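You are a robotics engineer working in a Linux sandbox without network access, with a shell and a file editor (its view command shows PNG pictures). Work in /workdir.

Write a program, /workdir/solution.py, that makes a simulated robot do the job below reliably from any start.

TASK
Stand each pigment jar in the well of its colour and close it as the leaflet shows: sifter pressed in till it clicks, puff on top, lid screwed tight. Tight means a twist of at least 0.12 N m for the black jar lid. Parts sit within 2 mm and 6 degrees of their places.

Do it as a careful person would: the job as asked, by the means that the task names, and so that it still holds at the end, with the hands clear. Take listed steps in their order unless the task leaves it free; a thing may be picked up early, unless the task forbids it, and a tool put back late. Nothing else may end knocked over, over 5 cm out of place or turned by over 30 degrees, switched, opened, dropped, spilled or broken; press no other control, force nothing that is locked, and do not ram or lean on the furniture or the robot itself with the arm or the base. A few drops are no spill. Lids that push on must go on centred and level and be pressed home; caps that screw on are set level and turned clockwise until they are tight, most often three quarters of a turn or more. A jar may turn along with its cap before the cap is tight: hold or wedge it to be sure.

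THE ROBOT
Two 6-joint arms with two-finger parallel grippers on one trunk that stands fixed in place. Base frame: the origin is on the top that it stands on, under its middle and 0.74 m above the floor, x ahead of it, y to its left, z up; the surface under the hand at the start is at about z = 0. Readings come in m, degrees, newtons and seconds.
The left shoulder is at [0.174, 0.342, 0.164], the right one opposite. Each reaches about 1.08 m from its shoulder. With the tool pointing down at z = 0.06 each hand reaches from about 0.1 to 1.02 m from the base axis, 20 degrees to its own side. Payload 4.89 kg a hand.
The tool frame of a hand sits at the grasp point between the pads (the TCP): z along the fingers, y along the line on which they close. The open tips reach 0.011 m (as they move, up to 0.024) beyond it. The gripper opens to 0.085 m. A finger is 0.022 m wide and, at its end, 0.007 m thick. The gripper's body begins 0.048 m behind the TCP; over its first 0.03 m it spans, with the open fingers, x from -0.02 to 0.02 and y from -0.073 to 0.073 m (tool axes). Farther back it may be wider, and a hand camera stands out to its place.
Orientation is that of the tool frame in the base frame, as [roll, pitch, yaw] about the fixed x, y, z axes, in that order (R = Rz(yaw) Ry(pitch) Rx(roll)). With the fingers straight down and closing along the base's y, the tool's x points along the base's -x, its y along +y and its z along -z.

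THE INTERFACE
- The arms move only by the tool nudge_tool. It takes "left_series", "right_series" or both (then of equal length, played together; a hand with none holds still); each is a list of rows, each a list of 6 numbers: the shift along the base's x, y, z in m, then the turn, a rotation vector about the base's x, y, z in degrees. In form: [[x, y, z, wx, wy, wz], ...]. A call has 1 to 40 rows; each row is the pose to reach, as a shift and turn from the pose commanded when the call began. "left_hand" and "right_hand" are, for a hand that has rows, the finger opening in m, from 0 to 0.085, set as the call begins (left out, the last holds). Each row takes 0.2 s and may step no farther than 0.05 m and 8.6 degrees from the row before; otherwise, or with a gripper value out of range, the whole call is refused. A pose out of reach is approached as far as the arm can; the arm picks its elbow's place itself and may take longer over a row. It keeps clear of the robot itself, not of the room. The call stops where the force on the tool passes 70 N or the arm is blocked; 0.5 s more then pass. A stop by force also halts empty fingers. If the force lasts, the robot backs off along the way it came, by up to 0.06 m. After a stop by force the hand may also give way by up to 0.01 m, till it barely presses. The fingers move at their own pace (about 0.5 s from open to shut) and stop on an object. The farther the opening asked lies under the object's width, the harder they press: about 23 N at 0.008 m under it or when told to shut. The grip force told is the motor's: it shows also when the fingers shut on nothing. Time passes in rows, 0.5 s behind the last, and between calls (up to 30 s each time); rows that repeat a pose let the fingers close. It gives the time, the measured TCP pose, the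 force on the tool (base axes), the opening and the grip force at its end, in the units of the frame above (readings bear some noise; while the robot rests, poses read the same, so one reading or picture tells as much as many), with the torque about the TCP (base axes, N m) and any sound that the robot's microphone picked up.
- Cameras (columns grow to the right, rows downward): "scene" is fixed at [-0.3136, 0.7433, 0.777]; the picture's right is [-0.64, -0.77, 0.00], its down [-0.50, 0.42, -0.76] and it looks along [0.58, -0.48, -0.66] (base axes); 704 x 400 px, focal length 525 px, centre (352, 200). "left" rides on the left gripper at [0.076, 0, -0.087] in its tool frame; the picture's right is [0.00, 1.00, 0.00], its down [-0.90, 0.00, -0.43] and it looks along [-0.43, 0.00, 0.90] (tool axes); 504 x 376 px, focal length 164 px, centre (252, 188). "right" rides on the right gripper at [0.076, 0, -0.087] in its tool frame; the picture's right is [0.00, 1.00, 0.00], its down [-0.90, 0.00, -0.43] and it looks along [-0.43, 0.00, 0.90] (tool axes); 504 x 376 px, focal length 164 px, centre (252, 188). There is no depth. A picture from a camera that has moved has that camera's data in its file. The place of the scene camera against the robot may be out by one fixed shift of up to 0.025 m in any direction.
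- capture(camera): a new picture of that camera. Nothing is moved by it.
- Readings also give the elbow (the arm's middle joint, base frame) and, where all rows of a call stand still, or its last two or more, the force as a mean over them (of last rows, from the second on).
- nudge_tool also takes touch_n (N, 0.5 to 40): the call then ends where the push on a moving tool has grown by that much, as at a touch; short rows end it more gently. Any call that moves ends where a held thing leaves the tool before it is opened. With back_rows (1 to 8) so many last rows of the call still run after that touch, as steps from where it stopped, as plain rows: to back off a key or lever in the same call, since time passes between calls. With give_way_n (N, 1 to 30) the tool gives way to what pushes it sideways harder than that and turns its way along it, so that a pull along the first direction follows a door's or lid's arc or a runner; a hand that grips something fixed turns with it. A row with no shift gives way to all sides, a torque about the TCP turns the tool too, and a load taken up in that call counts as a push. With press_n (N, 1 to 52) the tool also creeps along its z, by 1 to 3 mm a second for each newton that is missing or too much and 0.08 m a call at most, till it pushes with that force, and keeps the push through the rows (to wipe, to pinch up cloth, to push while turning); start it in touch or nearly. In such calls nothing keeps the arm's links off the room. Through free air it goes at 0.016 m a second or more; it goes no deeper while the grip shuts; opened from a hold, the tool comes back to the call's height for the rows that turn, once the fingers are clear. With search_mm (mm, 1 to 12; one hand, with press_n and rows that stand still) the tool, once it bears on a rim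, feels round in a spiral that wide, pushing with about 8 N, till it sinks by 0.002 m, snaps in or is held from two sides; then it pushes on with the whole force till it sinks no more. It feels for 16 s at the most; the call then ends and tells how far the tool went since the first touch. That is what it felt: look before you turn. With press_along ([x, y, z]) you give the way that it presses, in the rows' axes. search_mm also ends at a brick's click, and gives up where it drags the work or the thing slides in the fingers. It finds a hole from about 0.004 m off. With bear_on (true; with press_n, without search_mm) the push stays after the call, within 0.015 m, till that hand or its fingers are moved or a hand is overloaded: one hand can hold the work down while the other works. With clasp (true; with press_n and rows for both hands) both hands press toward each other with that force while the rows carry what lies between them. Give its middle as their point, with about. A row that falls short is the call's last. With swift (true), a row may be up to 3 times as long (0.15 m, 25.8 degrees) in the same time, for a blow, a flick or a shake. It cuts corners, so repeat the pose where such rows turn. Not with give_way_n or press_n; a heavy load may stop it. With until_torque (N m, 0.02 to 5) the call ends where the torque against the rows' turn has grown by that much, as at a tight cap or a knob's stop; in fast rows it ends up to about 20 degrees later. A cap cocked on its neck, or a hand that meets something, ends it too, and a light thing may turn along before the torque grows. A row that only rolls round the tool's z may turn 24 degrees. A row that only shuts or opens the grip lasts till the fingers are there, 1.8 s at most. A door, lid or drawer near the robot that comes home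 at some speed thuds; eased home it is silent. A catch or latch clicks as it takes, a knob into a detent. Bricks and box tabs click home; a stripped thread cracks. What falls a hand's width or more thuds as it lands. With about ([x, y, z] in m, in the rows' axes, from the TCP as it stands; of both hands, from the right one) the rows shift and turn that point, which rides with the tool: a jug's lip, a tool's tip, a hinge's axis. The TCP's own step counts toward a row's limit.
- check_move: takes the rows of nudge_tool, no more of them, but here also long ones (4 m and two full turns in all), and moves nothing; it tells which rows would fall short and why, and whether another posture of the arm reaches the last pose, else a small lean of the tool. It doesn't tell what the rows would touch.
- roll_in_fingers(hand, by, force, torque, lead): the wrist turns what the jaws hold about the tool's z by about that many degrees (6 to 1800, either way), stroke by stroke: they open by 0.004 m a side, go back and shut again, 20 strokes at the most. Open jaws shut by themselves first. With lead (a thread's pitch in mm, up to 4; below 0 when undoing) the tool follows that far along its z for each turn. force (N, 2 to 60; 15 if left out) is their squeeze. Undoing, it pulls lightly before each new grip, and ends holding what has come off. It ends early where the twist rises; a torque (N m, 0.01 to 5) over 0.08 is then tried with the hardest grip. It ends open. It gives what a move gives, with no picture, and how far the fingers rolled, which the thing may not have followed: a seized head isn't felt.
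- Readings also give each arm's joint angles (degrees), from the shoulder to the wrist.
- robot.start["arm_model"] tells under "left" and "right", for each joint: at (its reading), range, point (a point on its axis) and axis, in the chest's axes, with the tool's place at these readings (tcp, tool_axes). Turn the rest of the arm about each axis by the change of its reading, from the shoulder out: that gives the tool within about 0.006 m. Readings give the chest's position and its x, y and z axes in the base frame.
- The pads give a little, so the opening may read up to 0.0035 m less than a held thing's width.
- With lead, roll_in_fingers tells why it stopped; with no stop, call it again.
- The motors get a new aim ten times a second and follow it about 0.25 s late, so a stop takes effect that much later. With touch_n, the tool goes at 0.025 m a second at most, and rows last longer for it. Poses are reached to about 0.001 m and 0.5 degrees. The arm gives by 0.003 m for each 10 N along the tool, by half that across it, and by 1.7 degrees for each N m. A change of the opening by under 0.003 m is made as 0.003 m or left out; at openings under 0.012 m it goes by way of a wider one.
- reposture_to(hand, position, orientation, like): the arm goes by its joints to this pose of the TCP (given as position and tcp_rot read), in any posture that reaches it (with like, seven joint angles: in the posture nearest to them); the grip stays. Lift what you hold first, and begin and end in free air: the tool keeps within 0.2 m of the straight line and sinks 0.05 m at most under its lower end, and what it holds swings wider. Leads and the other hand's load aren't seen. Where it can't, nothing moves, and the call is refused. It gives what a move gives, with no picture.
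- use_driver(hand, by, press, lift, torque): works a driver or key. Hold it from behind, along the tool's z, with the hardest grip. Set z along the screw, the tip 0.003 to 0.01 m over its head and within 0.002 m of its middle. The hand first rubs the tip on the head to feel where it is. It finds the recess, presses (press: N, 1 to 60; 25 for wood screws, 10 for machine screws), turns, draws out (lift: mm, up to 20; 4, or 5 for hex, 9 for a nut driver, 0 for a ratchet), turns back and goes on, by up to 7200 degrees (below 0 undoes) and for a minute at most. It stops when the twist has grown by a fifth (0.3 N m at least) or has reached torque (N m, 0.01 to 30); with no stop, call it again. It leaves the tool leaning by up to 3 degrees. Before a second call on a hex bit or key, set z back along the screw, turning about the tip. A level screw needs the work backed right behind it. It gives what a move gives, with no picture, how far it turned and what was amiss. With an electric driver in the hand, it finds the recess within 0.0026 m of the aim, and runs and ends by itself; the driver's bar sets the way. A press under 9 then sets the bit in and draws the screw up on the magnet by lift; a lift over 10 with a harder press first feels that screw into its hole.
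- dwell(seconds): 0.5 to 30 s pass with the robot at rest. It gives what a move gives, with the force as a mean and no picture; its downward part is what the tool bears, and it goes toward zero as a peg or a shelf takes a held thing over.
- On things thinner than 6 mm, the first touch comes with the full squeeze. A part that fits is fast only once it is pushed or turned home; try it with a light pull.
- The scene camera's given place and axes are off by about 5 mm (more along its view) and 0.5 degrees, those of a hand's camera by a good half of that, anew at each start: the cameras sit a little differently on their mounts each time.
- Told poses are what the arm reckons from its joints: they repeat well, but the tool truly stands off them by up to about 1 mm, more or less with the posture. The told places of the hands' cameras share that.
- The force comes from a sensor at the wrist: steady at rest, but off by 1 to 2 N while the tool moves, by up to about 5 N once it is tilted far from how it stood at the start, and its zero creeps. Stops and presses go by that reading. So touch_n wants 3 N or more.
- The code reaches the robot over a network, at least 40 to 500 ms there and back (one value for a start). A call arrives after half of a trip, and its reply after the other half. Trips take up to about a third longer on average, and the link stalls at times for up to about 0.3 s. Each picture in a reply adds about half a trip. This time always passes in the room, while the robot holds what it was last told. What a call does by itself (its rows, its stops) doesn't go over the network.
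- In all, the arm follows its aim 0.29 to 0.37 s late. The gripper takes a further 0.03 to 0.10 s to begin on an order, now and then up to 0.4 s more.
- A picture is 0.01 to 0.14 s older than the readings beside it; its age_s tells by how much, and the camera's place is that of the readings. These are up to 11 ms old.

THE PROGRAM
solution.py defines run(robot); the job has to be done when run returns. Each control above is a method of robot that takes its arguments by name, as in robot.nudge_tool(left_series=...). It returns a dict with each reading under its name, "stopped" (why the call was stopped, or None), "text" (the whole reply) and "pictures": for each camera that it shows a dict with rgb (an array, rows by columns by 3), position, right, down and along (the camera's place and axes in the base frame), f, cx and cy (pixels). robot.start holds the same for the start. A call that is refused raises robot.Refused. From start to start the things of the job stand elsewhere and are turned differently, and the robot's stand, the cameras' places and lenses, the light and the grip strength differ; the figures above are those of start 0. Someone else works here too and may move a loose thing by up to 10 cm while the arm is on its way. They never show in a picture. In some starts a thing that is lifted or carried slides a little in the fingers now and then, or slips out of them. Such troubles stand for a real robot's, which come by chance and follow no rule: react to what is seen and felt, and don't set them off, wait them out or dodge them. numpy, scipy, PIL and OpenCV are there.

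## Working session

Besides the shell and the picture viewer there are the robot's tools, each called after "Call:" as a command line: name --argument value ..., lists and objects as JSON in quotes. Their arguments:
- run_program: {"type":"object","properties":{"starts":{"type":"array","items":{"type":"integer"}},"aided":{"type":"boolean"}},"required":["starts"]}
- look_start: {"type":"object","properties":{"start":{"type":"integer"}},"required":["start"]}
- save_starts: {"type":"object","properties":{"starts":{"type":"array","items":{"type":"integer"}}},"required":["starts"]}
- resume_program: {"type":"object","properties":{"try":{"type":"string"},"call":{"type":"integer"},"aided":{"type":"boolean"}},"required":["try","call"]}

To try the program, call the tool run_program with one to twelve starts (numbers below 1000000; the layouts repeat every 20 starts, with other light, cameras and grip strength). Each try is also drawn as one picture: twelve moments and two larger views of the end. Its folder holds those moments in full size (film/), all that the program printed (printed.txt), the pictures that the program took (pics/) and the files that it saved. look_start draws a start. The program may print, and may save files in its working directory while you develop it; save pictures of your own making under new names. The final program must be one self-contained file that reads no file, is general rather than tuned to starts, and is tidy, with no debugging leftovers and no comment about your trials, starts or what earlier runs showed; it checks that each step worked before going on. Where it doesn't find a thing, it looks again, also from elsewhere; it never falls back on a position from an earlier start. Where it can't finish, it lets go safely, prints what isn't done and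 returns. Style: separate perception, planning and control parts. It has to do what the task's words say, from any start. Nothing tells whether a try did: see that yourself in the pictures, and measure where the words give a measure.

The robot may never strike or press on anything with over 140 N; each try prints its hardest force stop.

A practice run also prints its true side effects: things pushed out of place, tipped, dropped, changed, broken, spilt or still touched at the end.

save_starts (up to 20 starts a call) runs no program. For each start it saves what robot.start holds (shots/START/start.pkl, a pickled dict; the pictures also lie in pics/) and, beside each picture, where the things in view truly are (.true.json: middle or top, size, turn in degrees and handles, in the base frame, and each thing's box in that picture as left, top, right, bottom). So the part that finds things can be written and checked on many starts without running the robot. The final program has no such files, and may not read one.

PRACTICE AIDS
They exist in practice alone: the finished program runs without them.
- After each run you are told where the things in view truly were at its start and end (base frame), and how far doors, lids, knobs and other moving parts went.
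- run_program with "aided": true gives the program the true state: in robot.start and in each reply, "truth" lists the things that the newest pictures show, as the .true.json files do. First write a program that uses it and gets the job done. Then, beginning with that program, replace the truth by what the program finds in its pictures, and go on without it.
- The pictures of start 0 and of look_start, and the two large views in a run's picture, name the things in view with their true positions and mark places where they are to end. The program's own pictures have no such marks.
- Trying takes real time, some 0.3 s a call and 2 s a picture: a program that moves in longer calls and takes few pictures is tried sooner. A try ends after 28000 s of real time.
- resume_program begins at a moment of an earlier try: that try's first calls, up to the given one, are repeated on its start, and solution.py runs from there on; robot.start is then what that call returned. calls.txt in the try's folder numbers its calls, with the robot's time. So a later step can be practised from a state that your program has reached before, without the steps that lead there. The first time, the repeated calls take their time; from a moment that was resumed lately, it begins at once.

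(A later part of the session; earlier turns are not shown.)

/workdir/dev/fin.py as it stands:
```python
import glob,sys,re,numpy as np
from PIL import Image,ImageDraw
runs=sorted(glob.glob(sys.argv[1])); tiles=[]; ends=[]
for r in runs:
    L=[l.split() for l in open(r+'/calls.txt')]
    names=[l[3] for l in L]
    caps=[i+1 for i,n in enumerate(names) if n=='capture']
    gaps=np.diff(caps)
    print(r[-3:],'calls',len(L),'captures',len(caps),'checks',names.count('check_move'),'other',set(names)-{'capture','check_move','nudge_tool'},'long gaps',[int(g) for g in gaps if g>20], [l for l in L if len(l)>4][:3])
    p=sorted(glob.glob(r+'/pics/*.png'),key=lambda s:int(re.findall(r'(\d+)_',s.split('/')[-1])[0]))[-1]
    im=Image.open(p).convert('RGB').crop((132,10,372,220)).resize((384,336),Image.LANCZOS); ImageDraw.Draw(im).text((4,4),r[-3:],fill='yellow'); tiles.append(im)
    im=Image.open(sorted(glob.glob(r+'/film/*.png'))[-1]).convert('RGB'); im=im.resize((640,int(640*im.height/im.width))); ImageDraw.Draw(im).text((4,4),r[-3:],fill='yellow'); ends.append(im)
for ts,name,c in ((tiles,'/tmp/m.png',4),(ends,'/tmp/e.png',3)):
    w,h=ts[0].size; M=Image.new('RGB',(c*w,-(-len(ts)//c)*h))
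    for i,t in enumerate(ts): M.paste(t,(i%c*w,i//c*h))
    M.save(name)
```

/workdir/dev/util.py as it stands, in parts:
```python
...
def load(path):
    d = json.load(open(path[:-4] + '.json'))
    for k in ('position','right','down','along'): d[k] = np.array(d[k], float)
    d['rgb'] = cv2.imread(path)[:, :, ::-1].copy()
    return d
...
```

Call:
run_program --starts '[220,221,222,223,224,225,226,227,228,229]' --aided false

```text
start 220: the program ran to its end; ended at 1291 s after 733 calls; force stops 0; side effects: none; picture: runs/023_start220/film.png
truly, at the start (base frame, m): jar block middle [0.346, 0.17, 0.01], turned -15.0 degrees; red pigment jar middle [0.258, 0.506, 0.018], turned -90.0 degrees; sponge puff middle [0.351, -0.027, 0.012], turned -91.0 degrees; yellow pigment jar middle [0.196, 0.543, 0.018], turned -90.0 degrees; sponge puff middle [0.351, -0.102, 0.012], turned -91.0 degrees; teal pigment jar middle [0.259, 0.431, 0.018], turned -90.0 degrees; sponge puff middle [0.35, -0.177, 0.012], turned -91.0 degrees; purple pigment jar middle [0.197, 0.393, 0.018], turned -90.0 degrees; sponge puff middle [0.413, -0.065, 0.012], turned -91.0 degrees; pink pigment jar middle [0.197, 0.468, 0.018], turned -90.0 degrees; sponge puff middle [0.412, -0.14, 0.012], turned -91.0 degrees; white sifter middle [0.326, 0.544, 0.009], turned -90.0 degrees; black jar lid middle [0.221, -0.026, 0.015], turned -91.0 degrees; white sifter middle [0.327, 0.469, 0.009], turned -90.0 degrees; black jar lid middle [0.221, -0.101, 0.015], turned -91.0 degrees; white sifter middle [0.327, 0.394, 0.009], turned -90.0 degrees
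truly, at the end (base frame, m): jar block middle [0.346, 0.17, 0.01], turned -15.0 degrees; red pigment jar middle [0.294, 0.216, 0.024], turned -107.0 degrees; yellow pigment jar middle [0.354, 0.2, 0.024], turned -106.0 degrees; teal pigment jar middle [0.413, 0.184, 0.024], turned -107.0 degrees; purple pigment jar middle [0.308, 0.148, 0.024], turned -107.0 degrees; pink pigment jar middle [0.368, 0.132, 0.024], turned -107.0 degrees; black jar lid middle [0.413, 0.184, 0.039], turned -31.0 degrees; black jar lid middle [0.354, 0.2, 0.039], turned -47.0 degrees; black jar lid middle [0.368, 0.132, 0.039], turned -58.0 degrees; black jar lid middle [0.294, 0.216, 0.039], turned -63.0 degrees; black jar lid middle [0.308, 0.148, 0.039], turned -63.0 degrees; right pigment jar tray middle [0.313, -0.102, 0.007], turned -91.0 degrees
All five jars stand in their wells, closed tight.

start 221: the program ran to its end; ended at 1362 s after 745 calls; force stops 0; side effects: none; picture: runs/023_start221/film.png
truly, at the start (base frame, m): jar block middle [0.243, 0.193, 0.01], turned -176.0 degrees; red pigment jar middle [0.308, 0.511, 0.018], turned -86.0 degrees; sponge puff middle [0.389, -0.031, 0.012], turned -87.0 degrees; yellow pigment jar middle [0.243, 0.544, 0.018], turned -86.0 degrees; sponge puff middle [0.393, -0.106, 0.012], turned -87.0 degrees; teal pigment jar middle [0.312, 0.436, 0.018], turned -86.0 degrees; sponge puff middle [0.397, -0.181, 0.012], turned -87.0 degrees; purple pigment jar middle [0.253, 0.394, 0.018], turned -86.0 degrees; sponge puff middle [0.453, -0.066, 0.012], turned -87.0 degrees; pink pigment jar middle [0.248, 0.469, 0.018], turned -86.0 degrees; sponge puff middle [0.457, -0.14, 0.012], turned -87.0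 degrees; white sifter middle [0.373, 0.552, 0.009], turned -86.0 degrees; black jar lid middle [0.259, -0.038, 0.015], turned -87.0 degrees; white sifter middle [0.378, 0.477, 0.009], turned -86.0 degrees; black jar lid middle [0.263, -0.113, 0.015], turned -87.0 degrees; white sifter middle [0.382, 0.402, 0.009], turned -86.0 degrees
truly, at the end (base frame, m): jar block middle [0.243, 0.193, 0.01], turned -176.0 degrees; red pigment jar middle [0.307, 0.166, 0.024], turned -178.0 degrees; yellow pigment jar middle [0.245, 0.162, 0.024], turned -88.0 degrees; teal pigment jar middle [0.183, 0.158, 0.024], turned -88.0 degrees; purple pigment jar middle [0.272, 0.226, 0.024], turned -88.0 degrees; pink pigment jar middle [0.21, 0.222, 0.024], turned -88.0 degrees; black jar lid middle [0.307, 0.166, 0.039], turned -75.0 degrees; black jar lid middle [0.183, 0.158, 0.039], turned -74.0 degrees; black jar lid middle [0.21, 0.222, 0.039], turned -44.0 degrees; black jar lid middle [0.245, 0.162, 0.039], turned -75.0 degrees; black jar lid middle [0.272, 0.226, 0.039], turned -44.0 degrees; folded peach t-shirt middle [0.355, 1.048, 0.031], turned -89.0 degrees; right pigment jar tray middle [0.355, -0.108, 0.007], turned -87.0 degrees
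All five jars stand in their wells, closed tight.

start 222: the program ran to its end; ended at 1469 s after 895 calls; force stops 0; side effects: none; picture: runs/023_start222/film.png
truly, at the start (base frame, m): jar block middle [0.333, 0.134, 0.01], turned -153.0 degrees; red pigment jar middle [0.334, 0.449, 0.018], turned -89.0 degrees; sponge puff middle [0.383, -0.093, 0.012], turned -92.0 degrees; yellow pigment jar middle [0.271, 0.485, 0.018], turned -89.0 degrees; sponge puff middle [0.381, -0.168, 0.012], turned -92.0 degrees; teal pigment jar middle [0.336, 0.374, 0.018], turned -89.0 degrees; sponge puff middle [0.379, -0.243, 0.012], turned -92.0 degrees; purple pigment jar middle [0.275, 0.335, 0.018], turned -89.0 degrees; sponge puff middle [0.444, -0.132, 0.012], turned -92.0 degrees; pink pigment jar middle [0.273, 0.41, 0.018], turned -89.0 degrees; sponge puff middle [0.442, -0.207, 0.012], turned -92.0 degrees; white sifter middle [0.401, 0.488, 0.009], turned -89.0 degrees; black jar lid middle [0.254, -0.089, 0.015], turned -92.0 degrees; white sifter middle [0.403, 0.413, 0.009], turned -89.0 degrees; black jar lid middle [0.251, -0.164, 0.015], turned -92.0 degrees; white sifter middle [0.404, 0.338, 0.009], turned -89.0 degrees
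truly, at the end (base frame, m): jar block middle [0.282, 0.144, 0.01], turned -149.0 degrees; red pigment jar middle [0.352, 0.149, 0.024], turned -151.0 degrees; yellow pigment jar middle [0.298, 0.117, 0.024], turned -151.0 degrees; teal pigment jar middle [0.245, 0.085, 0.024], turned -61.0 degrees; sponge puff middle [0.24, 0.154, 0.043], turned -52.0 degrees; purple pigment jar middle [0.293, 0.186, 0.024], turned -151.0 degrees; pink pigment jar middle [0.24, 0.154, 0.024], turned -151.0 degrees; sponge puff middle [0.293, 0.186, 0.043], turned -3.0 degrees; black jar lid middle [0.352, 0.149, 0.039], turned -92.0 degrees; black jar lid middle [0.293, 0.186, 0.039], turned -64.0 degrees; black jar lid middle [0.24, 0.154, 0.039], turned -49.0 degrees; black jar lid middle [0.298, 0.117, 0.039], turned -64.0 degrees; black jar lid middle [0.245, 0.085, 0.039], turned -43.0 degrees; right pigment jar tray middle [0.343, -0.167, 0.007], turned -92.0 degrees
All five jars stand in their wells, closed tight.

start 223: the program ran to its end; ended at 1312 s after 786 calls; force stops 0; side effects: none; picture: runs/023_start223/film.png
truly, at the start (base frame, m): jar block middle [0.261, 0.148, 0.01], turned -9.0 degrees; red pigment jar middle [0.32, 0.507, 0.018], turned -98.0 degrees; sponge puff middle [0.398, -0.023, 0.012], turned -88.0 degrees; yellow pigment jar middle [0.263, 0.553, 0.018], turned -98.0 degrees; sponge puff middle [0.401, -0.098, 0.012], turned -88.0 degrees; teal pigment jar middle [0.31, 0.433, 0.018], turned -98.0 degrees; sponge puff middle [0.404, -0.173, 0.012], turned -88.0 degrees; purple pigment jar middle [0.244, 0.404, 0.018], turned -98.0 degrees; sponge puff middle [0.462, -0.058, 0.012], turned -88.0 degrees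; pink pigment jar middle [0.254, 0.478, 0.018], turned -98.0 degrees; sponge puff middle [0.465, -0.132, 0.012], turned -88.0 degrees; white sifter middle [0.392, 0.535, 0.009], turned -98.0 degrees; black jar lid middle [0.268, -0.028, 0.015], turned -88.0 degrees; white sifter middle [0.382, 0.461, 0.009], turned -98.0 degrees; black jar lid middle [0.271, -0.103, 0.015], turned -88.0 degrees; white sifter middle [0.372, 0.387, 0.009], turned -98.0 degrees
truly, at the end (base frame, m): jar block middle [0.262, 0.148, 0.01], turned -9.0 degrees; red pigment jar middle [0.206, 0.188, 0.024], turned 169.0 degrees; yellow pigment jar middle [0.267, 0.178, 0.024], turned 169.0 degrees; teal pigment jar middle [0.328, 0.168, 0.024], turned -101.0 degrees; purple pigment jar middle [0.226, 0.122, 0.024], turned -101.0 degrees; pink pigment jar middle [0.287, 0.112, 0.024], turned -101.0 degrees; black jar lid middle [0.206, 0.188, 0.039], turned -75.0 degrees; black jar lid middle [0.328, 0.168, 0.039], turned -44.0 degrees; black jar lid middle [0.287, 0.112, 0.039], turned -59.0 degrees; black jar lid middle [0.267, 0.178, 0.039], turned -74.0 degrees; black jar lid middle [0.226, 0.122, 0.039], turned -89.0 degrees; right pigment jar tray middle [0.363, -0.099, 0.007], turned -88.0 degrees
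All five jars stand in their wells, closed tight.

start 224: the program ran to its end; ended at 1461 s after 766 calls; force stops 0; side effects: none; picture: runs/023_start224/film.png
truly, at the start (base frame, m): jar block middle [0.395, 0.172, 0.01], turned 147.0 degrees; red pigment jar middle [0.314, 0.497, 0.018], turned -93.0 degrees; sponge puff middle [0.395, -0.025, 0.012], turned -90.0 degrees; yellow pigment jar middle [0.254, 0.537, 0.018], turned -93.0 degrees; sponge puff middle [0.395, -0.1, 0.012], turned -90.0 degrees; teal pigment jar middle [0.311, 0.422, 0.018], turned -93.0 degrees; sponge puff middle [0.395, -0.175, 0.012], turned -90.0 degrees; purple pigment jar middle [0.247, 0.388, 0.018], turned -93.0 degrees; sponge puff middle [0.457, -0.062, 0.012], turned -90.0 degrees; pink pigment jar middle [0.25, 0.463, 0.018], turned -93.0 degrees; sponge puff middle [0.457, -0.137, 0.012], turned -90.0 degrees; white sifter middle [0.384, 0.531, 0.009], turned -93.0 degrees; black jar lid middle [0.265, -0.025, 0.015], turned -90.0 degrees; white sifter middle [0.38, 0.457, 0.009], turned -93.0 degrees; white sifter middle [0.377, 0.382, 0.009], turned -93.0 degrees; white sifter middle [0.444, 0.491, 0.009], turned -93.0 degrees
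truly, at the end (base frame, m): jar block middle [0.395, 0.172, 0.01], turned 147.0 degrees; red pigment jar middle [0.431, 0.113, 0.024], turned 145.0 degrees; yellow pigment jar middle [0.379, 0.146, 0.024], turned 145.0 degrees; teal pigment jar middle [0.326, 0.18, 0.024], turned -125.0 degrees; purple pigment jar middle [0.438, 0.182, 0.024], turned -125.0 degrees; pink pigment jar middle [0.386, 0.215, 0.024], turned -125.0 degrees; black jar lid middle [0.379, 0.146, 0.039], turned -62.0 degrees; black jar lid middle [0.326, 0.18, 0.039], turned -47.0 degrees; black jar lid middle [0.386, 0.215, 0.039], turned -47.0 degrees; black jar lid middle [0.431, 0.113, 0.039], turned -77.0 degrees; black jar lid middle [0.438, 0.182, 0.039], turned -62.0 degrees; right pigment jar tray middle [0.357, -0.1, 0.007], turned -90.0 degrees
All five jars stand in their wells, closed tight.

start 225: the program ran to its end; ended at 1268 s after 745 calls; force stops 0; side effects: none; picture: runs/023_start225/film.png
truly, at the start (base frame, m): jar block middle [0.263, 0.167, 0.01], turned -1.0 degrees; red pigment jar middle [0.314, 0.523, 0.018], turned -91.0 degrees; sponge puff middle [0.387, -0.039, 0.012], turned -92.0 degrees; yellow pigment jar middle [0.253, 0.561, 0.018], turned -91.0 degrees; sponge puff middle [0.384, -0.114, 0.012], turned -92.0 degrees; teal pigment jar middle [0.313, 0.448, 0.018], turned -91.0 degrees; sponge puff middle [0.381, -0.189, 0.012], turned -92.0 degrees; purple pigment jar middle [0.251, 0.411, 0.018], turned -91.0 degrees; sponge puff middle [0.447, -0.079, 0.012], turned -92.0 degrees; pink pigment jar middle [0.252, 0.486, 0.018], turned -91.0 degrees; sponge puff middle [0.444, -0.154, 0.012], turned -92.0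 degrees; white sifter middle [0.383, 0.56, 0.009], turned -91.0 degrees; black jar lid middle [0.257, -0.034, 0.015], turned -92.0 degrees; white sifter middle [0.382, 0.485, 0.009], turned -91.0 degrees; black jar lid middle [0.254, -0.109, 0.015], turned -92.0 degrees; white sifter middle [0.381, 0.41, 0.009], turned -91.0 degrees
truly, at the end (base frame, m): jar block middle [0.263, 0.167, 0.01], turned -1.0 degrees; red pigment jar middle [0.202, 0.199, 0.024], turned 177.0 degrees; yellow pigment jar middle [0.264, 0.198, 0.024], turned 177.0 degrees; teal pigment jar middle [0.326, 0.197, 0.024], turned -93.0 degrees; purple pigment jar middle [0.232, 0.136, 0.024], turned -93.0 degrees; pink pigment jar middle [0.294, 0.135, 0.024], turned -93.0 degrees; black jar lid middle [0.202, 0.199, 0.039], turned -79.0 degrees; black jar lid middle [0.326, 0.197, 0.039], turned -50.0 degrees; black jar lid middle [0.294, 0.135, 0.039], turned -64.0 degrees; black jar lid middle [0.264, 0.198, 0.039], turned -64.0 degrees; black jar lid middle [0.232, 0.136, 0.039], turned -64.0 degrees; right pigment jar tray middle [0.346, -0.112, 0.007], turned -92.0 degrees
All five jars stand in their wells, closed tight.

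start 226: the program ran to its end; ended at 1411 s after 828 calls; force stops 0; side effects: none; picture: runs/023_start226/film.png
truly, at the start (base frame, m): jar block middle [0.316, 0.152, 0.01], turned 89.0 degrees; red pigment jar middle [0.307, 0.457, 0.018], turned -86.0 degrees; sponge puff middle [0.398, -0.081, 0.012], turned -89.0 degrees; yellow pigment jar middle [0.242, 0.49, 0.018], turned -86.0 degrees; sponge puff middle [0.399, -0.156, 0.012], turned -89.0 degrees; teal pigment jar middle [0.312, 0.382, 0.018], turned -86.0 degrees; sponge puff middle [0.4, -0.231, 0.012], turned -89.0 degrees; purple pigment jar middle [0.253, 0.34, 0.018], turned -86.0 degrees; sponge puff middle [0.46, -0.118, 0.012], turned -89.0 degrees; pink pigment jar middle [0.248, 0.415, 0.018], turned -86.0 degrees; sponge puff middle [0.461, -0.193, 0.012], turned -89.0 degrees; white sifter middle [0.372, 0.499, 0.009], turned -86.0 degrees; black jar lid middle [0.268, -0.083, 0.015], turned -89.0 degrees; white sifter middle [0.378, 0.424, 0.009], turned -86.0 degrees; black jar lid middle [0.269, -0.158, 0.015], turned -89.0 degrees; white sifter middle [0.383, 0.349, 0.009], turned -86.0 degrees
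truly, at the end (base frame, m): jar block middle [0.316, 0.152, 0.01], turned 89.0 degrees; red pigment jar middle [0.284, 0.09, 0.024], turned -3.0 degrees; yellow pigment jar middle [0.285, 0.152, 0.024], turned -93.0 degrees; teal pigment jar middle [0.287, 0.214, 0.024], turned -93.0 degrees; purple pigment jar middle [0.347, 0.12, 0.024], turned -93.0 degrees; pink pigment jar middle [0.348, 0.182, 0.024], turned -93.0 degrees; black jar lid middle [0.284, 0.09, 0.039], turned -61.0 degrees; black jar lid middle [0.287, 0.214, 0.039], turned -46.0 degrees; black jar lid middle [0.348, 0.182, 0.039], turned -46.0 degrees; black jar lid middle [0.285, 0.152, 0.039], turned -77.0 degrees; black jar lid middle [0.347, 0.12, 0.039], turned -58.0 degrees; folded peach t-shirt middle [0.355, 0.998, 0.031], turned -89.0 degrees; right pigment jar tray middle [0.361, -0.157, 0.007], turned -89.0 degrees
All five jars stand in their wells, closed tight.

start 227: the program ran to its end; ended at 1347 s after 768 calls; force stops 0; side effects: none; picture: runs/023_start227/film.png
truly, at the start (base frame, m): jar block middle [0.265, 0.177, 0.01], turned 106.0 degrees; red pigment jar middle [0.319, 0.498, 0.018], turned -89.0 degrees; sponge puff middle [0.374, -0.036, 0.012], turned -87.0 degrees; yellow pigment jar middle [0.257, 0.534, 0.018], turned -89.0 degrees; sponge puff middle [0.377, -0.111, 0.012], turned -87.0 degrees; teal pigment jar middle [0.321, 0.423, 0.018], turned -89.0 degrees; sponge puff middle [0.381, -0.186, 0.012], turned -87.0 degrees; purple pigment jar middle [0.26, 0.384, 0.018], turned -89.0 degrees; sponge puff middle [0.437, -0.07, 0.012], turned -87.0 degrees; pink pigment jar middle [0.258, 0.459, 0.018], turned -89.0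 degrees; sponge puff middle [0.441, -0.145, 0.012], turned -87.0 degrees; white sifter middle [0.387, 0.537, 0.009], turned -89.0 degrees; black jar lid middle [0.244, -0.042, 0.015], turned -87.0 degrees; white sifter middle [0.388, 0.462, 0.009], turned -89.0 degrees; black jar lid middle [0.248, -0.117, 0.015], turned -87.0 degrees; white sifter middle [0.39, 0.387, 0.009], turned -89.0 degrees
truly, at the end (base frame, m): jar block middle [0.209, 0.173, 0.01], turned 106.0 degrees; red pigment jar middle [0.197, 0.105, 0.024], turned 104.0 degrees; yellow pigment jar middle [0.18, 0.165, 0.024], turned 104.0 degrees; teal pigment jar middle [0.162, 0.224, 0.024], turned -166.0 degrees; sponge puff middle [0.23, 0.211, 0.043], turned -62.0 degrees; purple pigment jar middle [0.248, 0.152, 0.024], turned -166.0 degrees; pink pigment jar middle [0.23, 0.212, 0.024], turned -76.0 degrees; sponge puff middle [0.248, 0.151, 0.043], turned -120.0 degrees; white sifter middle [0.23, 0.212, 0.038], turned -151.0 degrees; black jar lid middle [0.197, 0.105, 0.039], turned -74.0 degrees; black jar lid middle [0.162, 0.224, 0.039], turned -84.0 degrees; black jar lid middle [0.23, 0.212, 0.039], turned -59.0 degrees; white sifter middle [0.248, 0.152, 0.038], turned 149.0 degrees; black jar lid middle [0.18, 0.165, 0.039], turned -75.0 degrees; black jar lid middle [0.248, 0.152, 0.039], turned -59.0 degrees; right pigment jar tray middle [0.34, -0.113, 0.007], turned -87.0 degrees
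All five jars stand in their wells, closed tight.

start 228: the program ran to its end; ended at 1543 s after 790 calls; force stops 0; side effects: none; picture: runs/023_start228/film.png
truly, at the start (base frame, m): jar block middle [0.392, 0.159, 0.01], turned 168.0 degrees; red pigment jar middle [0.319, 0.493, 0.018], turned -90.0 degrees; sponge puff middle [0.375, -0.032, 0.012], turned -88.0 degrees; yellow pigment jar middle [0.257, 0.531, 0.018], turned -90.0 degrees; sponge puff middle [0.378, -0.107, 0.012], turned -88.0 degrees; teal pigment jar middle [0.319, 0.418, 0.018], turned -90.0 degrees; sponge puff middle [0.381, -0.182, 0.012], turned -88.0 degrees; purple pigment jar middle [0.256, 0.381, 0.018], turned -90.0 degrees; sponge puff middle [0.439, -0.068, 0.012], turned -88.0 degrees; pink pigment jar middle [0.257, 0.456, 0.018], turned -90.0 degrees; sponge puff middle [0.441, -0.143, 0.012], turned -88.0 degrees; white sifter middle [0.387, 0.53, 0.009], turned -90.0 degrees; black jar lid middle [0.246, -0.037, 0.015], turned -88.0 degrees; white sifter middle [0.387, 0.455, 0.009], turned -90.0 degrees; black jar lid middle [0.248, -0.112, 0.015], turned -88.0 degrees; white sifter middle [0.386, 0.38, 0.009], turned -90.0 degrees
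truly, at the end (base frame, m): jar block middle [0.392, 0.159, 0.01], turned 168.0 degrees; red pigment jar middle [0.446, 0.116, 0.024], turned 166.0 degrees; yellow pigment jar middle [0.386, 0.129, 0.024], turned 166.0 degrees; teal pigment jar middle [0.325, 0.142, 0.024], turned -104.0 degrees; sponge puff middle [0.369, 0.196, 0.043], turned -62.0 degrees; purple pigment jar middle [0.429, 0.183, 0.024], turned -104.0 degrees; pink pigment jar middle [0.368, 0.196, 0.024], turned -104.0 degrees; black jar lid middle [0.368, 0.196, 0.039], turned -90.0 degrees; black jar lid middle [0.386, 0.129, 0.039], turned -60.0 degrees; black jar lid middle [0.429, 0.183, 0.039], turned -42.0 degrees; white sifter middle [0.368, 0.196, 0.038], turned -133.0 degrees; black jar lid middle [0.446, 0.116, 0.039], turned -61.0 degrees; black jar lid middle [0.325, 0.142, 0.039], turned -60.0 degrees; right pigment jar tray middle [0.34, -0.108, 0.007], turned -88.0 degrees
All five jars stand in their wells, closed tight.

start 229: the program ran to its end; ended at 1578 s after 803 calls; force stops 0; side effects: none; picture: runs/023_start229/film.png
truly, at the start (base frame, m): jar block middle [0.307, 0.196, 0.01], turned -23.0 degrees; red pigment jar middle [0.314, 0.5, 0.018], turned -93.0 degrees; sponge puff middle [0.394, -0.047, 0.012], turned -95.0 degrees; yellow pigment jar middle [0.255, 0.541, 0.018], turned -93.0 degrees; sponge puff middle [0.388, -0.122, 0.012], turned -95.0 degrees; teal pigment jar middle [0.31, 0.425, 0.018], turned -93.0 degrees; sponge puff middle [0.382, -0.197, 0.012], turned -95.0 degrees; purple pigment jar middle [0.246, 0.391, 0.018], turned -93.0 degrees; sponge puff middle [0.453, -0.089, 0.012], turned -95.0 degrees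; pink pigment jar middle [0.25, 0.466, 0.018], turned -93.0 degrees; sponge puff middle [0.447, -0.164, 0.012], turned -95.0 degrees; white sifter middle [0.384, 0.533, 0.009], turned -93.0 degrees; black jar lid middle [0.265, -0.037, 0.015], turned -95.0 degrees; white sifter middle [0.38, 0.458, 0.009], turned -93.0 degrees; black jar lid middle [0.259, -0.111, 0.015], turned -95.0 degrees; white sifter middle [0.375, 0.383, 0.009], turned -93.0 degrees
truly, at the end (base frame, m): jar block middle [0.307, 0.196, 0.01], turned -23.0 degrees; red pigment jar middle [0.262, 0.249, 0.024], turned 155.0 degrees; yellow pigment jar middle [0.319, 0.225, 0.024], turned 155.0 degrees; teal pigment jar middle [0.376, 0.2, 0.024], turned -115.0 degrees; purple pigment jar middle [0.266, 0.18, 0.024], turned -115.0 degrees; pink pigment jar middle [0.323, 0.155, 0.024], turned -115.0 degrees; black jar lid middle [0.262, 0.249, 0.039], turned -67.0 degrees; black jar lid middle [0.376, 0.2, 0.039], turned -45.0 degrees; black jar lid middle [0.323, 0.155, 0.039], turned -67.0 degrees; black jar lid middle [0.319, 0.225, 0.039], turned -66.0 degrees; black jar lid middle [0.266, 0.18, 0.039], turned -68.0 degrees; right pigment jar tray middle [0.35, -0.119, 0.007], turned -95.0 degrees
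All five jars stand in their wells, closed tight.
```

```bash
cd /workdir; md5sum solution.py; python dev/fin.py 'runs/023_*'; cat > dev/odd.py <<'E'
"""Lists the captures of a clean-build run compactly: gap in calls and camera place; marks high (lookout) views."""
import glob,sys,json
for r in sorted(glob.glob(sys.argv[1])):
    L=[l.split() for l in open(r+'/calls.txt')]
    caps=[int(l[0]) for l in L if l[3]=='capture']
    P=sorted([p for p in glob.glob(r+'/pics/*.json') if not p.split('/')[-1].startswith('000')],key=lambda s:int(s.split('/')[-1].split('_')[0]))
    X=[json.load(open(p))['position'] for p in P]; out=[]
    for i in range(1,len(P)):
        n=sum(l[3]=='nudge_tool' for l in L[caps[i-1]:caps[i]])
        if i>17 and ((X[i][2]>0.225 and X[i][1]<0.4) or 7<n<30) or (i<=18 and i>8 and X[i][2]>0.25):
            out.append('%s->%s(%dn %.2f %.2f %.2f)'%(P[i-1].split('/')[-1][:3],P[i].split('/')[-1][:5],n,*X[i]))
    print(r[-3:],' '.join(out))
E
python dev/odd.py 'runs/023_*'
```

```text
43227212e77caa01f63154e174eacb43  solution.py
220 calls 733 captures 113 checks 122 other set() long gaps [41, 41, 40, 39, 37] []
221 calls 745 captures 114 checks 122 other set() long gaps [39, 42, 42, 43, 42] []
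222 calls 895 captures 127 checks 172 other set() long gaps [35, 46, 42, 37, 40, 97] []
223 calls 786 captures 119 checks 127 other set() long gaps [71, 38, 41, 42, 40] []
224 calls 766 captures 118 checks 127 other set() long gaps [42, 45, 40, 40, 42] []
225 calls 745 captures 114 checks 124 other set() long gaps [38, 37, 45, 42, 44] []
226 calls 828 captures 128 checks 148 other set() long gaps [42, 41, 41, 42, 42] []
227 calls 768 captures 122 checks 134 other set() long gaps [37, 41, 35, 42, 41] []
228 calls 790 captures 123 checks 133 other set() long gaps [42, 42, 46, 41, 41] []
229 calls 803 captures 121 checks 130 other set() long gaps [42, 74, 34, 40, 43] []
220 039->046_l(3n 0.31 0.19 0.26) 071->074_l(1n 0.32 0.46 0.26)
221 039->046_l(3n 0.31 0.19 0.26) 072->075_l(1n 0.32 0.46 0.26)
222 065->067_r(1n 0.32 -0.13 0.26) 067->074_l(3n 0.31 0.13 0.26) 164->177_l(10n 0.30 0.16 0.26) 478->513_r(8n 0.44 -0.21 0.19)
223 039->046_l(3n 0.31 0.19 0.26) 071->074_l(1n 0.32 0.46 0.26) 150->154_l(1n 0.31 0.13 0.26)
224 039->046_l(3n 0.31 0.19 0.26) 071->074_l(1n 0.32 0.46 0.26) 169->173_l(1n 0.31 0.13 0.26)
225 039->046_l(3n 0.31 0.19 0.26) 071->074_l(1n 0.32 0.46 0.26)
226 039->046_l(3n 0.31 0.19 0.26) 071->073_l(1n 0.32 0.46 0.26) 089->105_l(10n 0.31 0.13 0.26) 124->138_l(10n 0.30 0.16 0.26)
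227 065->068_r(1n 0.32 -0.13 0.26) 068->075_l(3n 0.31 0.13 0.26) 749->753_r(2n 0.32 -0.13 0.26)
228 039->046_l(3n 0.31 0.19 0.26) 072->075_l(1n 0.32 0.46 0.26) 153->157_l(1n 0.31 0.13 0.26) 433->445_l(8n 0.31 0.19 0.26) 771->779_r(5n 0.33 -0.16 0.26)
229 039->046_l(3n 0.31 0.19 0.26) 072->075_l(1n 0.32 0.46 0.26) 152->156_l(1n 0.31 0.13 0.26) 394->399_l(3n 0.30 0.16 0.26)
```

View /tmp/m.png

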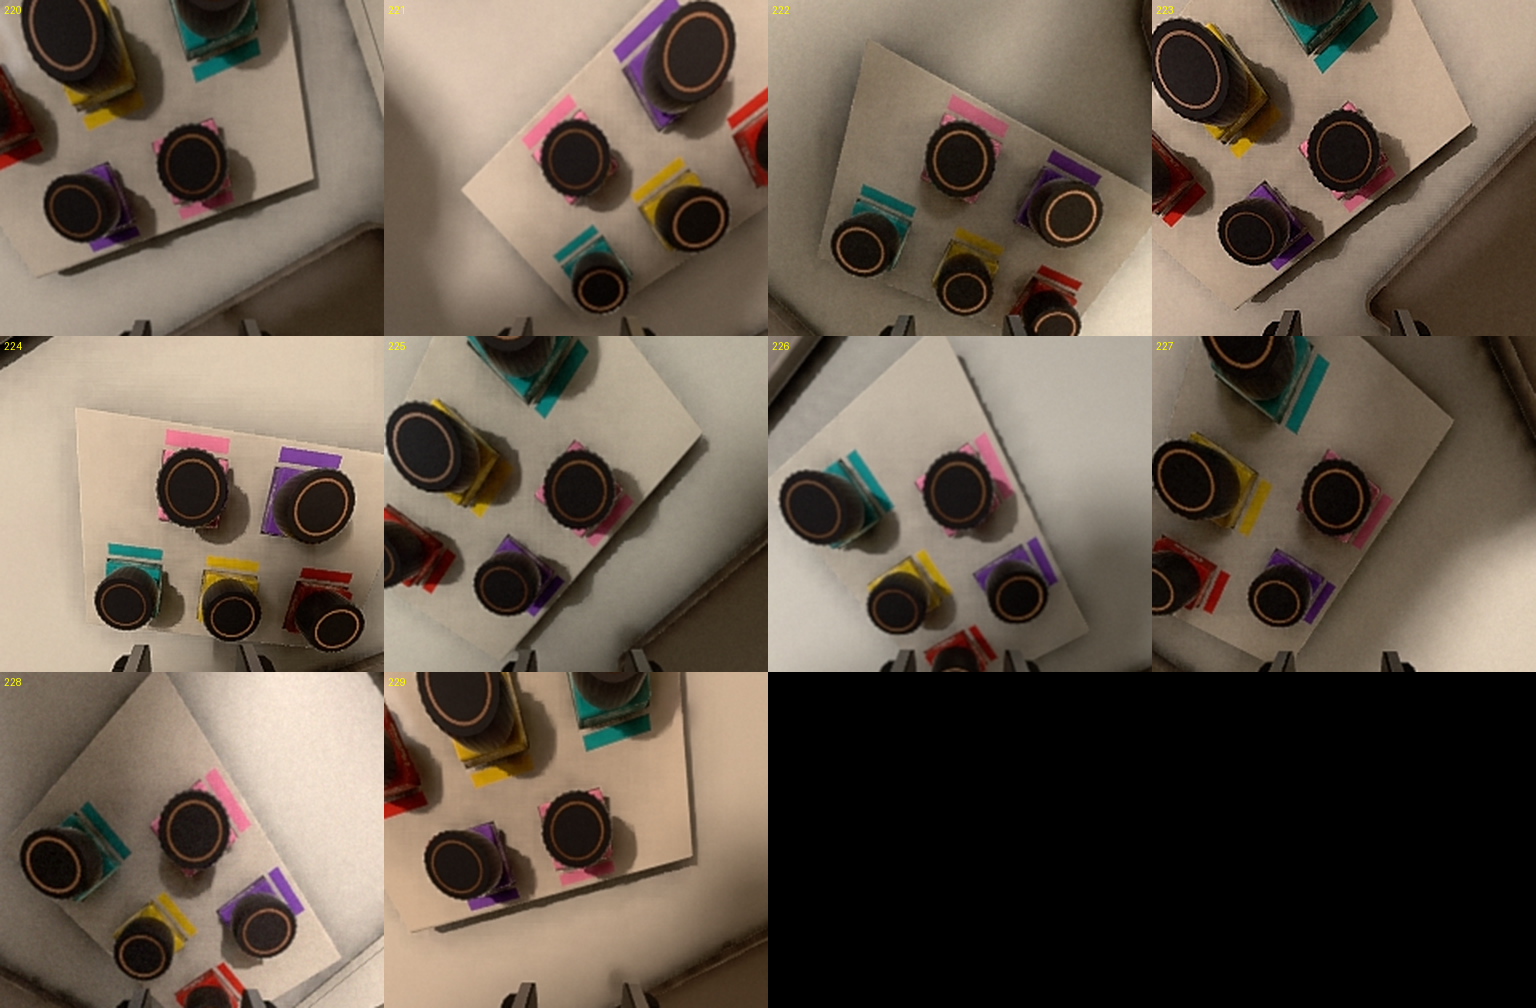

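```bash
cd /workdir && md5sum solution.py keep/solution_023.py && ls runs | tail -15 && cat dev/show.py && python dev/show.py 023_start222:164 023_start222:177 023_start226:89 023_start226:105 023_start226:124 023_start226:138
```

```text
43227212e77caa01f63154e174eacb43  solution.py
43227212e77caa01f63154e174eacb43  keep/solution_023.py
022_start215
022_start216
022_start217
022_start218
022_start219
023_start220
023_start221
023_start222
023_start223
023_start224
023_start225
023_start226
023_start227
023_start228
023_start229
import sys,glob
from PIL import Image,ImageDraw
ts=[]
for a in sys.argv[1:]:
    r,n=a.split(':'); p=glob.glob('runs/*%s/pics/%03d_*.png'%(r,int(n)))[0]
    im=Image.open(p).convert('RGB').crop((0,0,504,280)); ImageDraw.Draw(im).text((4,4),a,fill='yellow'); ts.append(im)
c=3;w,h=ts[0].size; M=Image.new('RGB',(c*w,-(-len(ts)//c)*h))
for i,t in enumerate(ts): M.paste(t,(i%c*w,i//c*h))
M.save('/tmp/m.png')
```

```bash
cd /workdir && cat src/e_* | head -420
```

```text
# ======================================================================================
# Control
# ======================================================================================

MOST_ROWS = 40
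STILL = np.zeros((3, 6))
ASTRAY = np.array([0.001, 0.001, 0.001, 0.8, 0.8, 0.8])   # more than the arm's usual scatter


class Setback(Exception):
    """A step did not work out; it may be tried again."""


class DeadEnd(Setback):
    """A setback that trying again at once will not mend."""


class Hand:
    """Moves one arm and its fingers, and checks that they did as told.

    Rows count from the pose last commanded, which the readings scatter around; it is kept as aim.
    """

    def __init__(self, robot, side):
        self.robot = robot
        base = np.add(robot.start["chest position"], robot.start["arm_model"][side]["point"][0])
        self.arm = Arm(side, base[:2])
        self.reading = robot.start
        self.aim = (self.read("position"), self.rotation)
        self.aim_samples = np.ones(6)
        self.mount = np.zeros(6)
        self.hold_force = 0.0
        self.sounds = ""

    def read(self, name):
        return np.array(self.reading[f"{self.arm.side}_{name}"])

    @property
    def rotation(self):
        return Rotation.from_euler("xyz", self.read("tcp_rot"), degrees=True)

    @property
    def pose(self):
        _, across, along = self.rotation.as_matrix().T
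        yaw = np.degrees(np.arctan2(across[1], across[0])) - 90
        return Pose(self.read("position"), yaw, np.degrees(np.arctan2(-along @ unit(yaw), -along[2])))

    @property
    def height(self):
        return self.read("position")[2]

    def look(self):
        picture = self.robot.capture(camera=self.arm.side)["pictures"][self.arm.side]
        return View(picture, self.read("position"), self.read("width"), self.mount)

    def rows_to(self, poses):
        turns = Rotation.from_matrix([pose.axes for pose in poses]) * self.aim[1].inv()
        return np.c_[[pose.tcp - self.aim[0] for pose in poses], turns.as_rotvec(degrees=True)]

    def shift_aim(self, row):
        self.aim = (self.aim[0] + row[:3], Rotation.from_rotvec(row[3:], degrees=True) * self.aim[1])

    def nudge(self, rows, opening=None, **options):
        """Plays the rows. Tells whether the call was stopped."""
        options[f"{self.arm.side}_series"] = np.round(rows, 6).tolist()
        if opening is not None:
            options[f"{self.arm.side}_hand"] = opening
        try:
            self.reading = self.robot.nudge_tool(**options)
        except self.robot.Refused as refusal:
            raise Setback(f"a move was refused: {refusal}") from refusal
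        self.sounds += " ".join(line for line in self.reading["text"].splitlines() if line.startswith("heard"))

        self.shift_aim(np.asarray(rows)[-1])
        off = np.r_[self.read("position") - self.aim[0], (self.rotation * self.aim[1].inv()).as_rotvec(degrees=True)]
        self.aim_samples = np.where(np.abs(off) > ASTRAY, 1, np.minimum(self.aim_samples + 1, 8))
        self.shift_aim(off / self.aim_samples)

        if self.read("grip_force") < 0.3 * self.hold_force:
            self.hold_force = 0.0
            raise Setback("the part slipped out of the fingers")
        return bool(self.reading["stopped"])

    def legs(self, goals):
        return [self.arm.route(start, goal) for start, goal in zip([self.pose, *goals], goals)]

    def reaches(self, goals):
        """Whether the arm can pass through these poses."""
        legs = self.legs(goals)
        stride = sum(map(len, legs)) // (MOST_ROWS - len(legs)) + 1
        rows = self.rows_to([pose for leg in legs for pose in leg[::-stride][::-1]])
        try:
            answer = self.robot.check_move(**{f"{self.arm.side}_series": rows.tolist()})
        except self.robot.Refused:
            return False
        return "every row is in reach" in answer["text"]

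    def miss(self, goal):
        turn = Rotation.from_matrix(goal.axes) * self.rotation.inv()
        return np.linalg.norm(goal.tcp - self.read("position")) + 0.03 * turn.magnitude()

    def travel(self, *goals, opening=None):
        """Moves through free air by way of these poses and comes to rest at the last."""
        poses = [pose for leg in self.legs(goals) for pose in leg] + [goals[-1]] * 2
        for first in range(0, len(poses), MOST_ROWS):
            stage = poses[first:first + MOST_ROWS]
            if self.nudge(self.rows_to(stage), opening) or self.miss(stage[-1]) > 0.012:
                raise Setback(f"the {self.arm.side} arm did not get where it was sent")
        if self.miss(goals[-1]) > 0.0014:
            self.nudge(self.rows_to([goals[-1]] * 2))

    def rise(self, height):
        """Lifts the tool straight up to that height, gently at first."""
        way = height - self.aim[0][2]
        if way > 0.002:
            lifts = np.unique(np.minimum(way, np.cumsum(np.minimum(0.003 * 1.6 ** np.arange(24), 0.025))))
            self.nudge(np.outer(lifts, [0, 0, 1, 0, 0, 0]))

    def lower(self, height, step, force=3.5, slack=0.0015):
        """Sinks straight down to that height or till it touches. Tells whether it touched.

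        A touch more than slack above the height is tried again, for it may have been a mere jolt.
        """
        for _ in range(3):
            start, way = self.height, height - self.aim[0][2]
            count = int(np.clip(np.ceil(-way / step), 1, MOST_ROWS - 1))
            shares = np.r_[np.arange(1, count + 1) / count, 1]
            if not self.nudge(np.outer(shares * way, [0, 0, 1, 0, 0, 0]), touch_n=force):
                return False
            if self.height < height + slack or start - self.height < 0.0006:
                break
        return True

    def grip(self, kind):
        """Closes the fingers on a part of that kind."""
        self.nudge(np.zeros((4, 6)), kind.squeeze)
        if not -0.0026 < self.read("width") - kind.width < 0.0015 or self.read("grip_force") < 1:
            raise Setback(f"the fingers did not close on the {kind.name}")
        self.hold_force = float(self.read("grip_force"))

    def release(self, opening, lift=0.0):
        self.hold_force = 0.0
        self.nudge(STILL + [0, 0, lift, 0, 0, 0], opening)

    def twist(self, angle, step, **options):
        """Turns the tool clockwise about the vertical. Gives the angle turned and whether it was stopped."""
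        before = self.pose.yaw
        count = int(np.clip(np.ceil(abs(angle) / step), 1, MOST_ROWS - 1))
        turns = -angle * np.r_[np.arange(1, count + 1) / count, 1]
        stopped = self.nudge(np.outer(turns, [0, 0, 0, 0, 0, 1]), **options)
        return angle / 2 + wrap(before - self.pose.yaw - angle / 2), stopped
```

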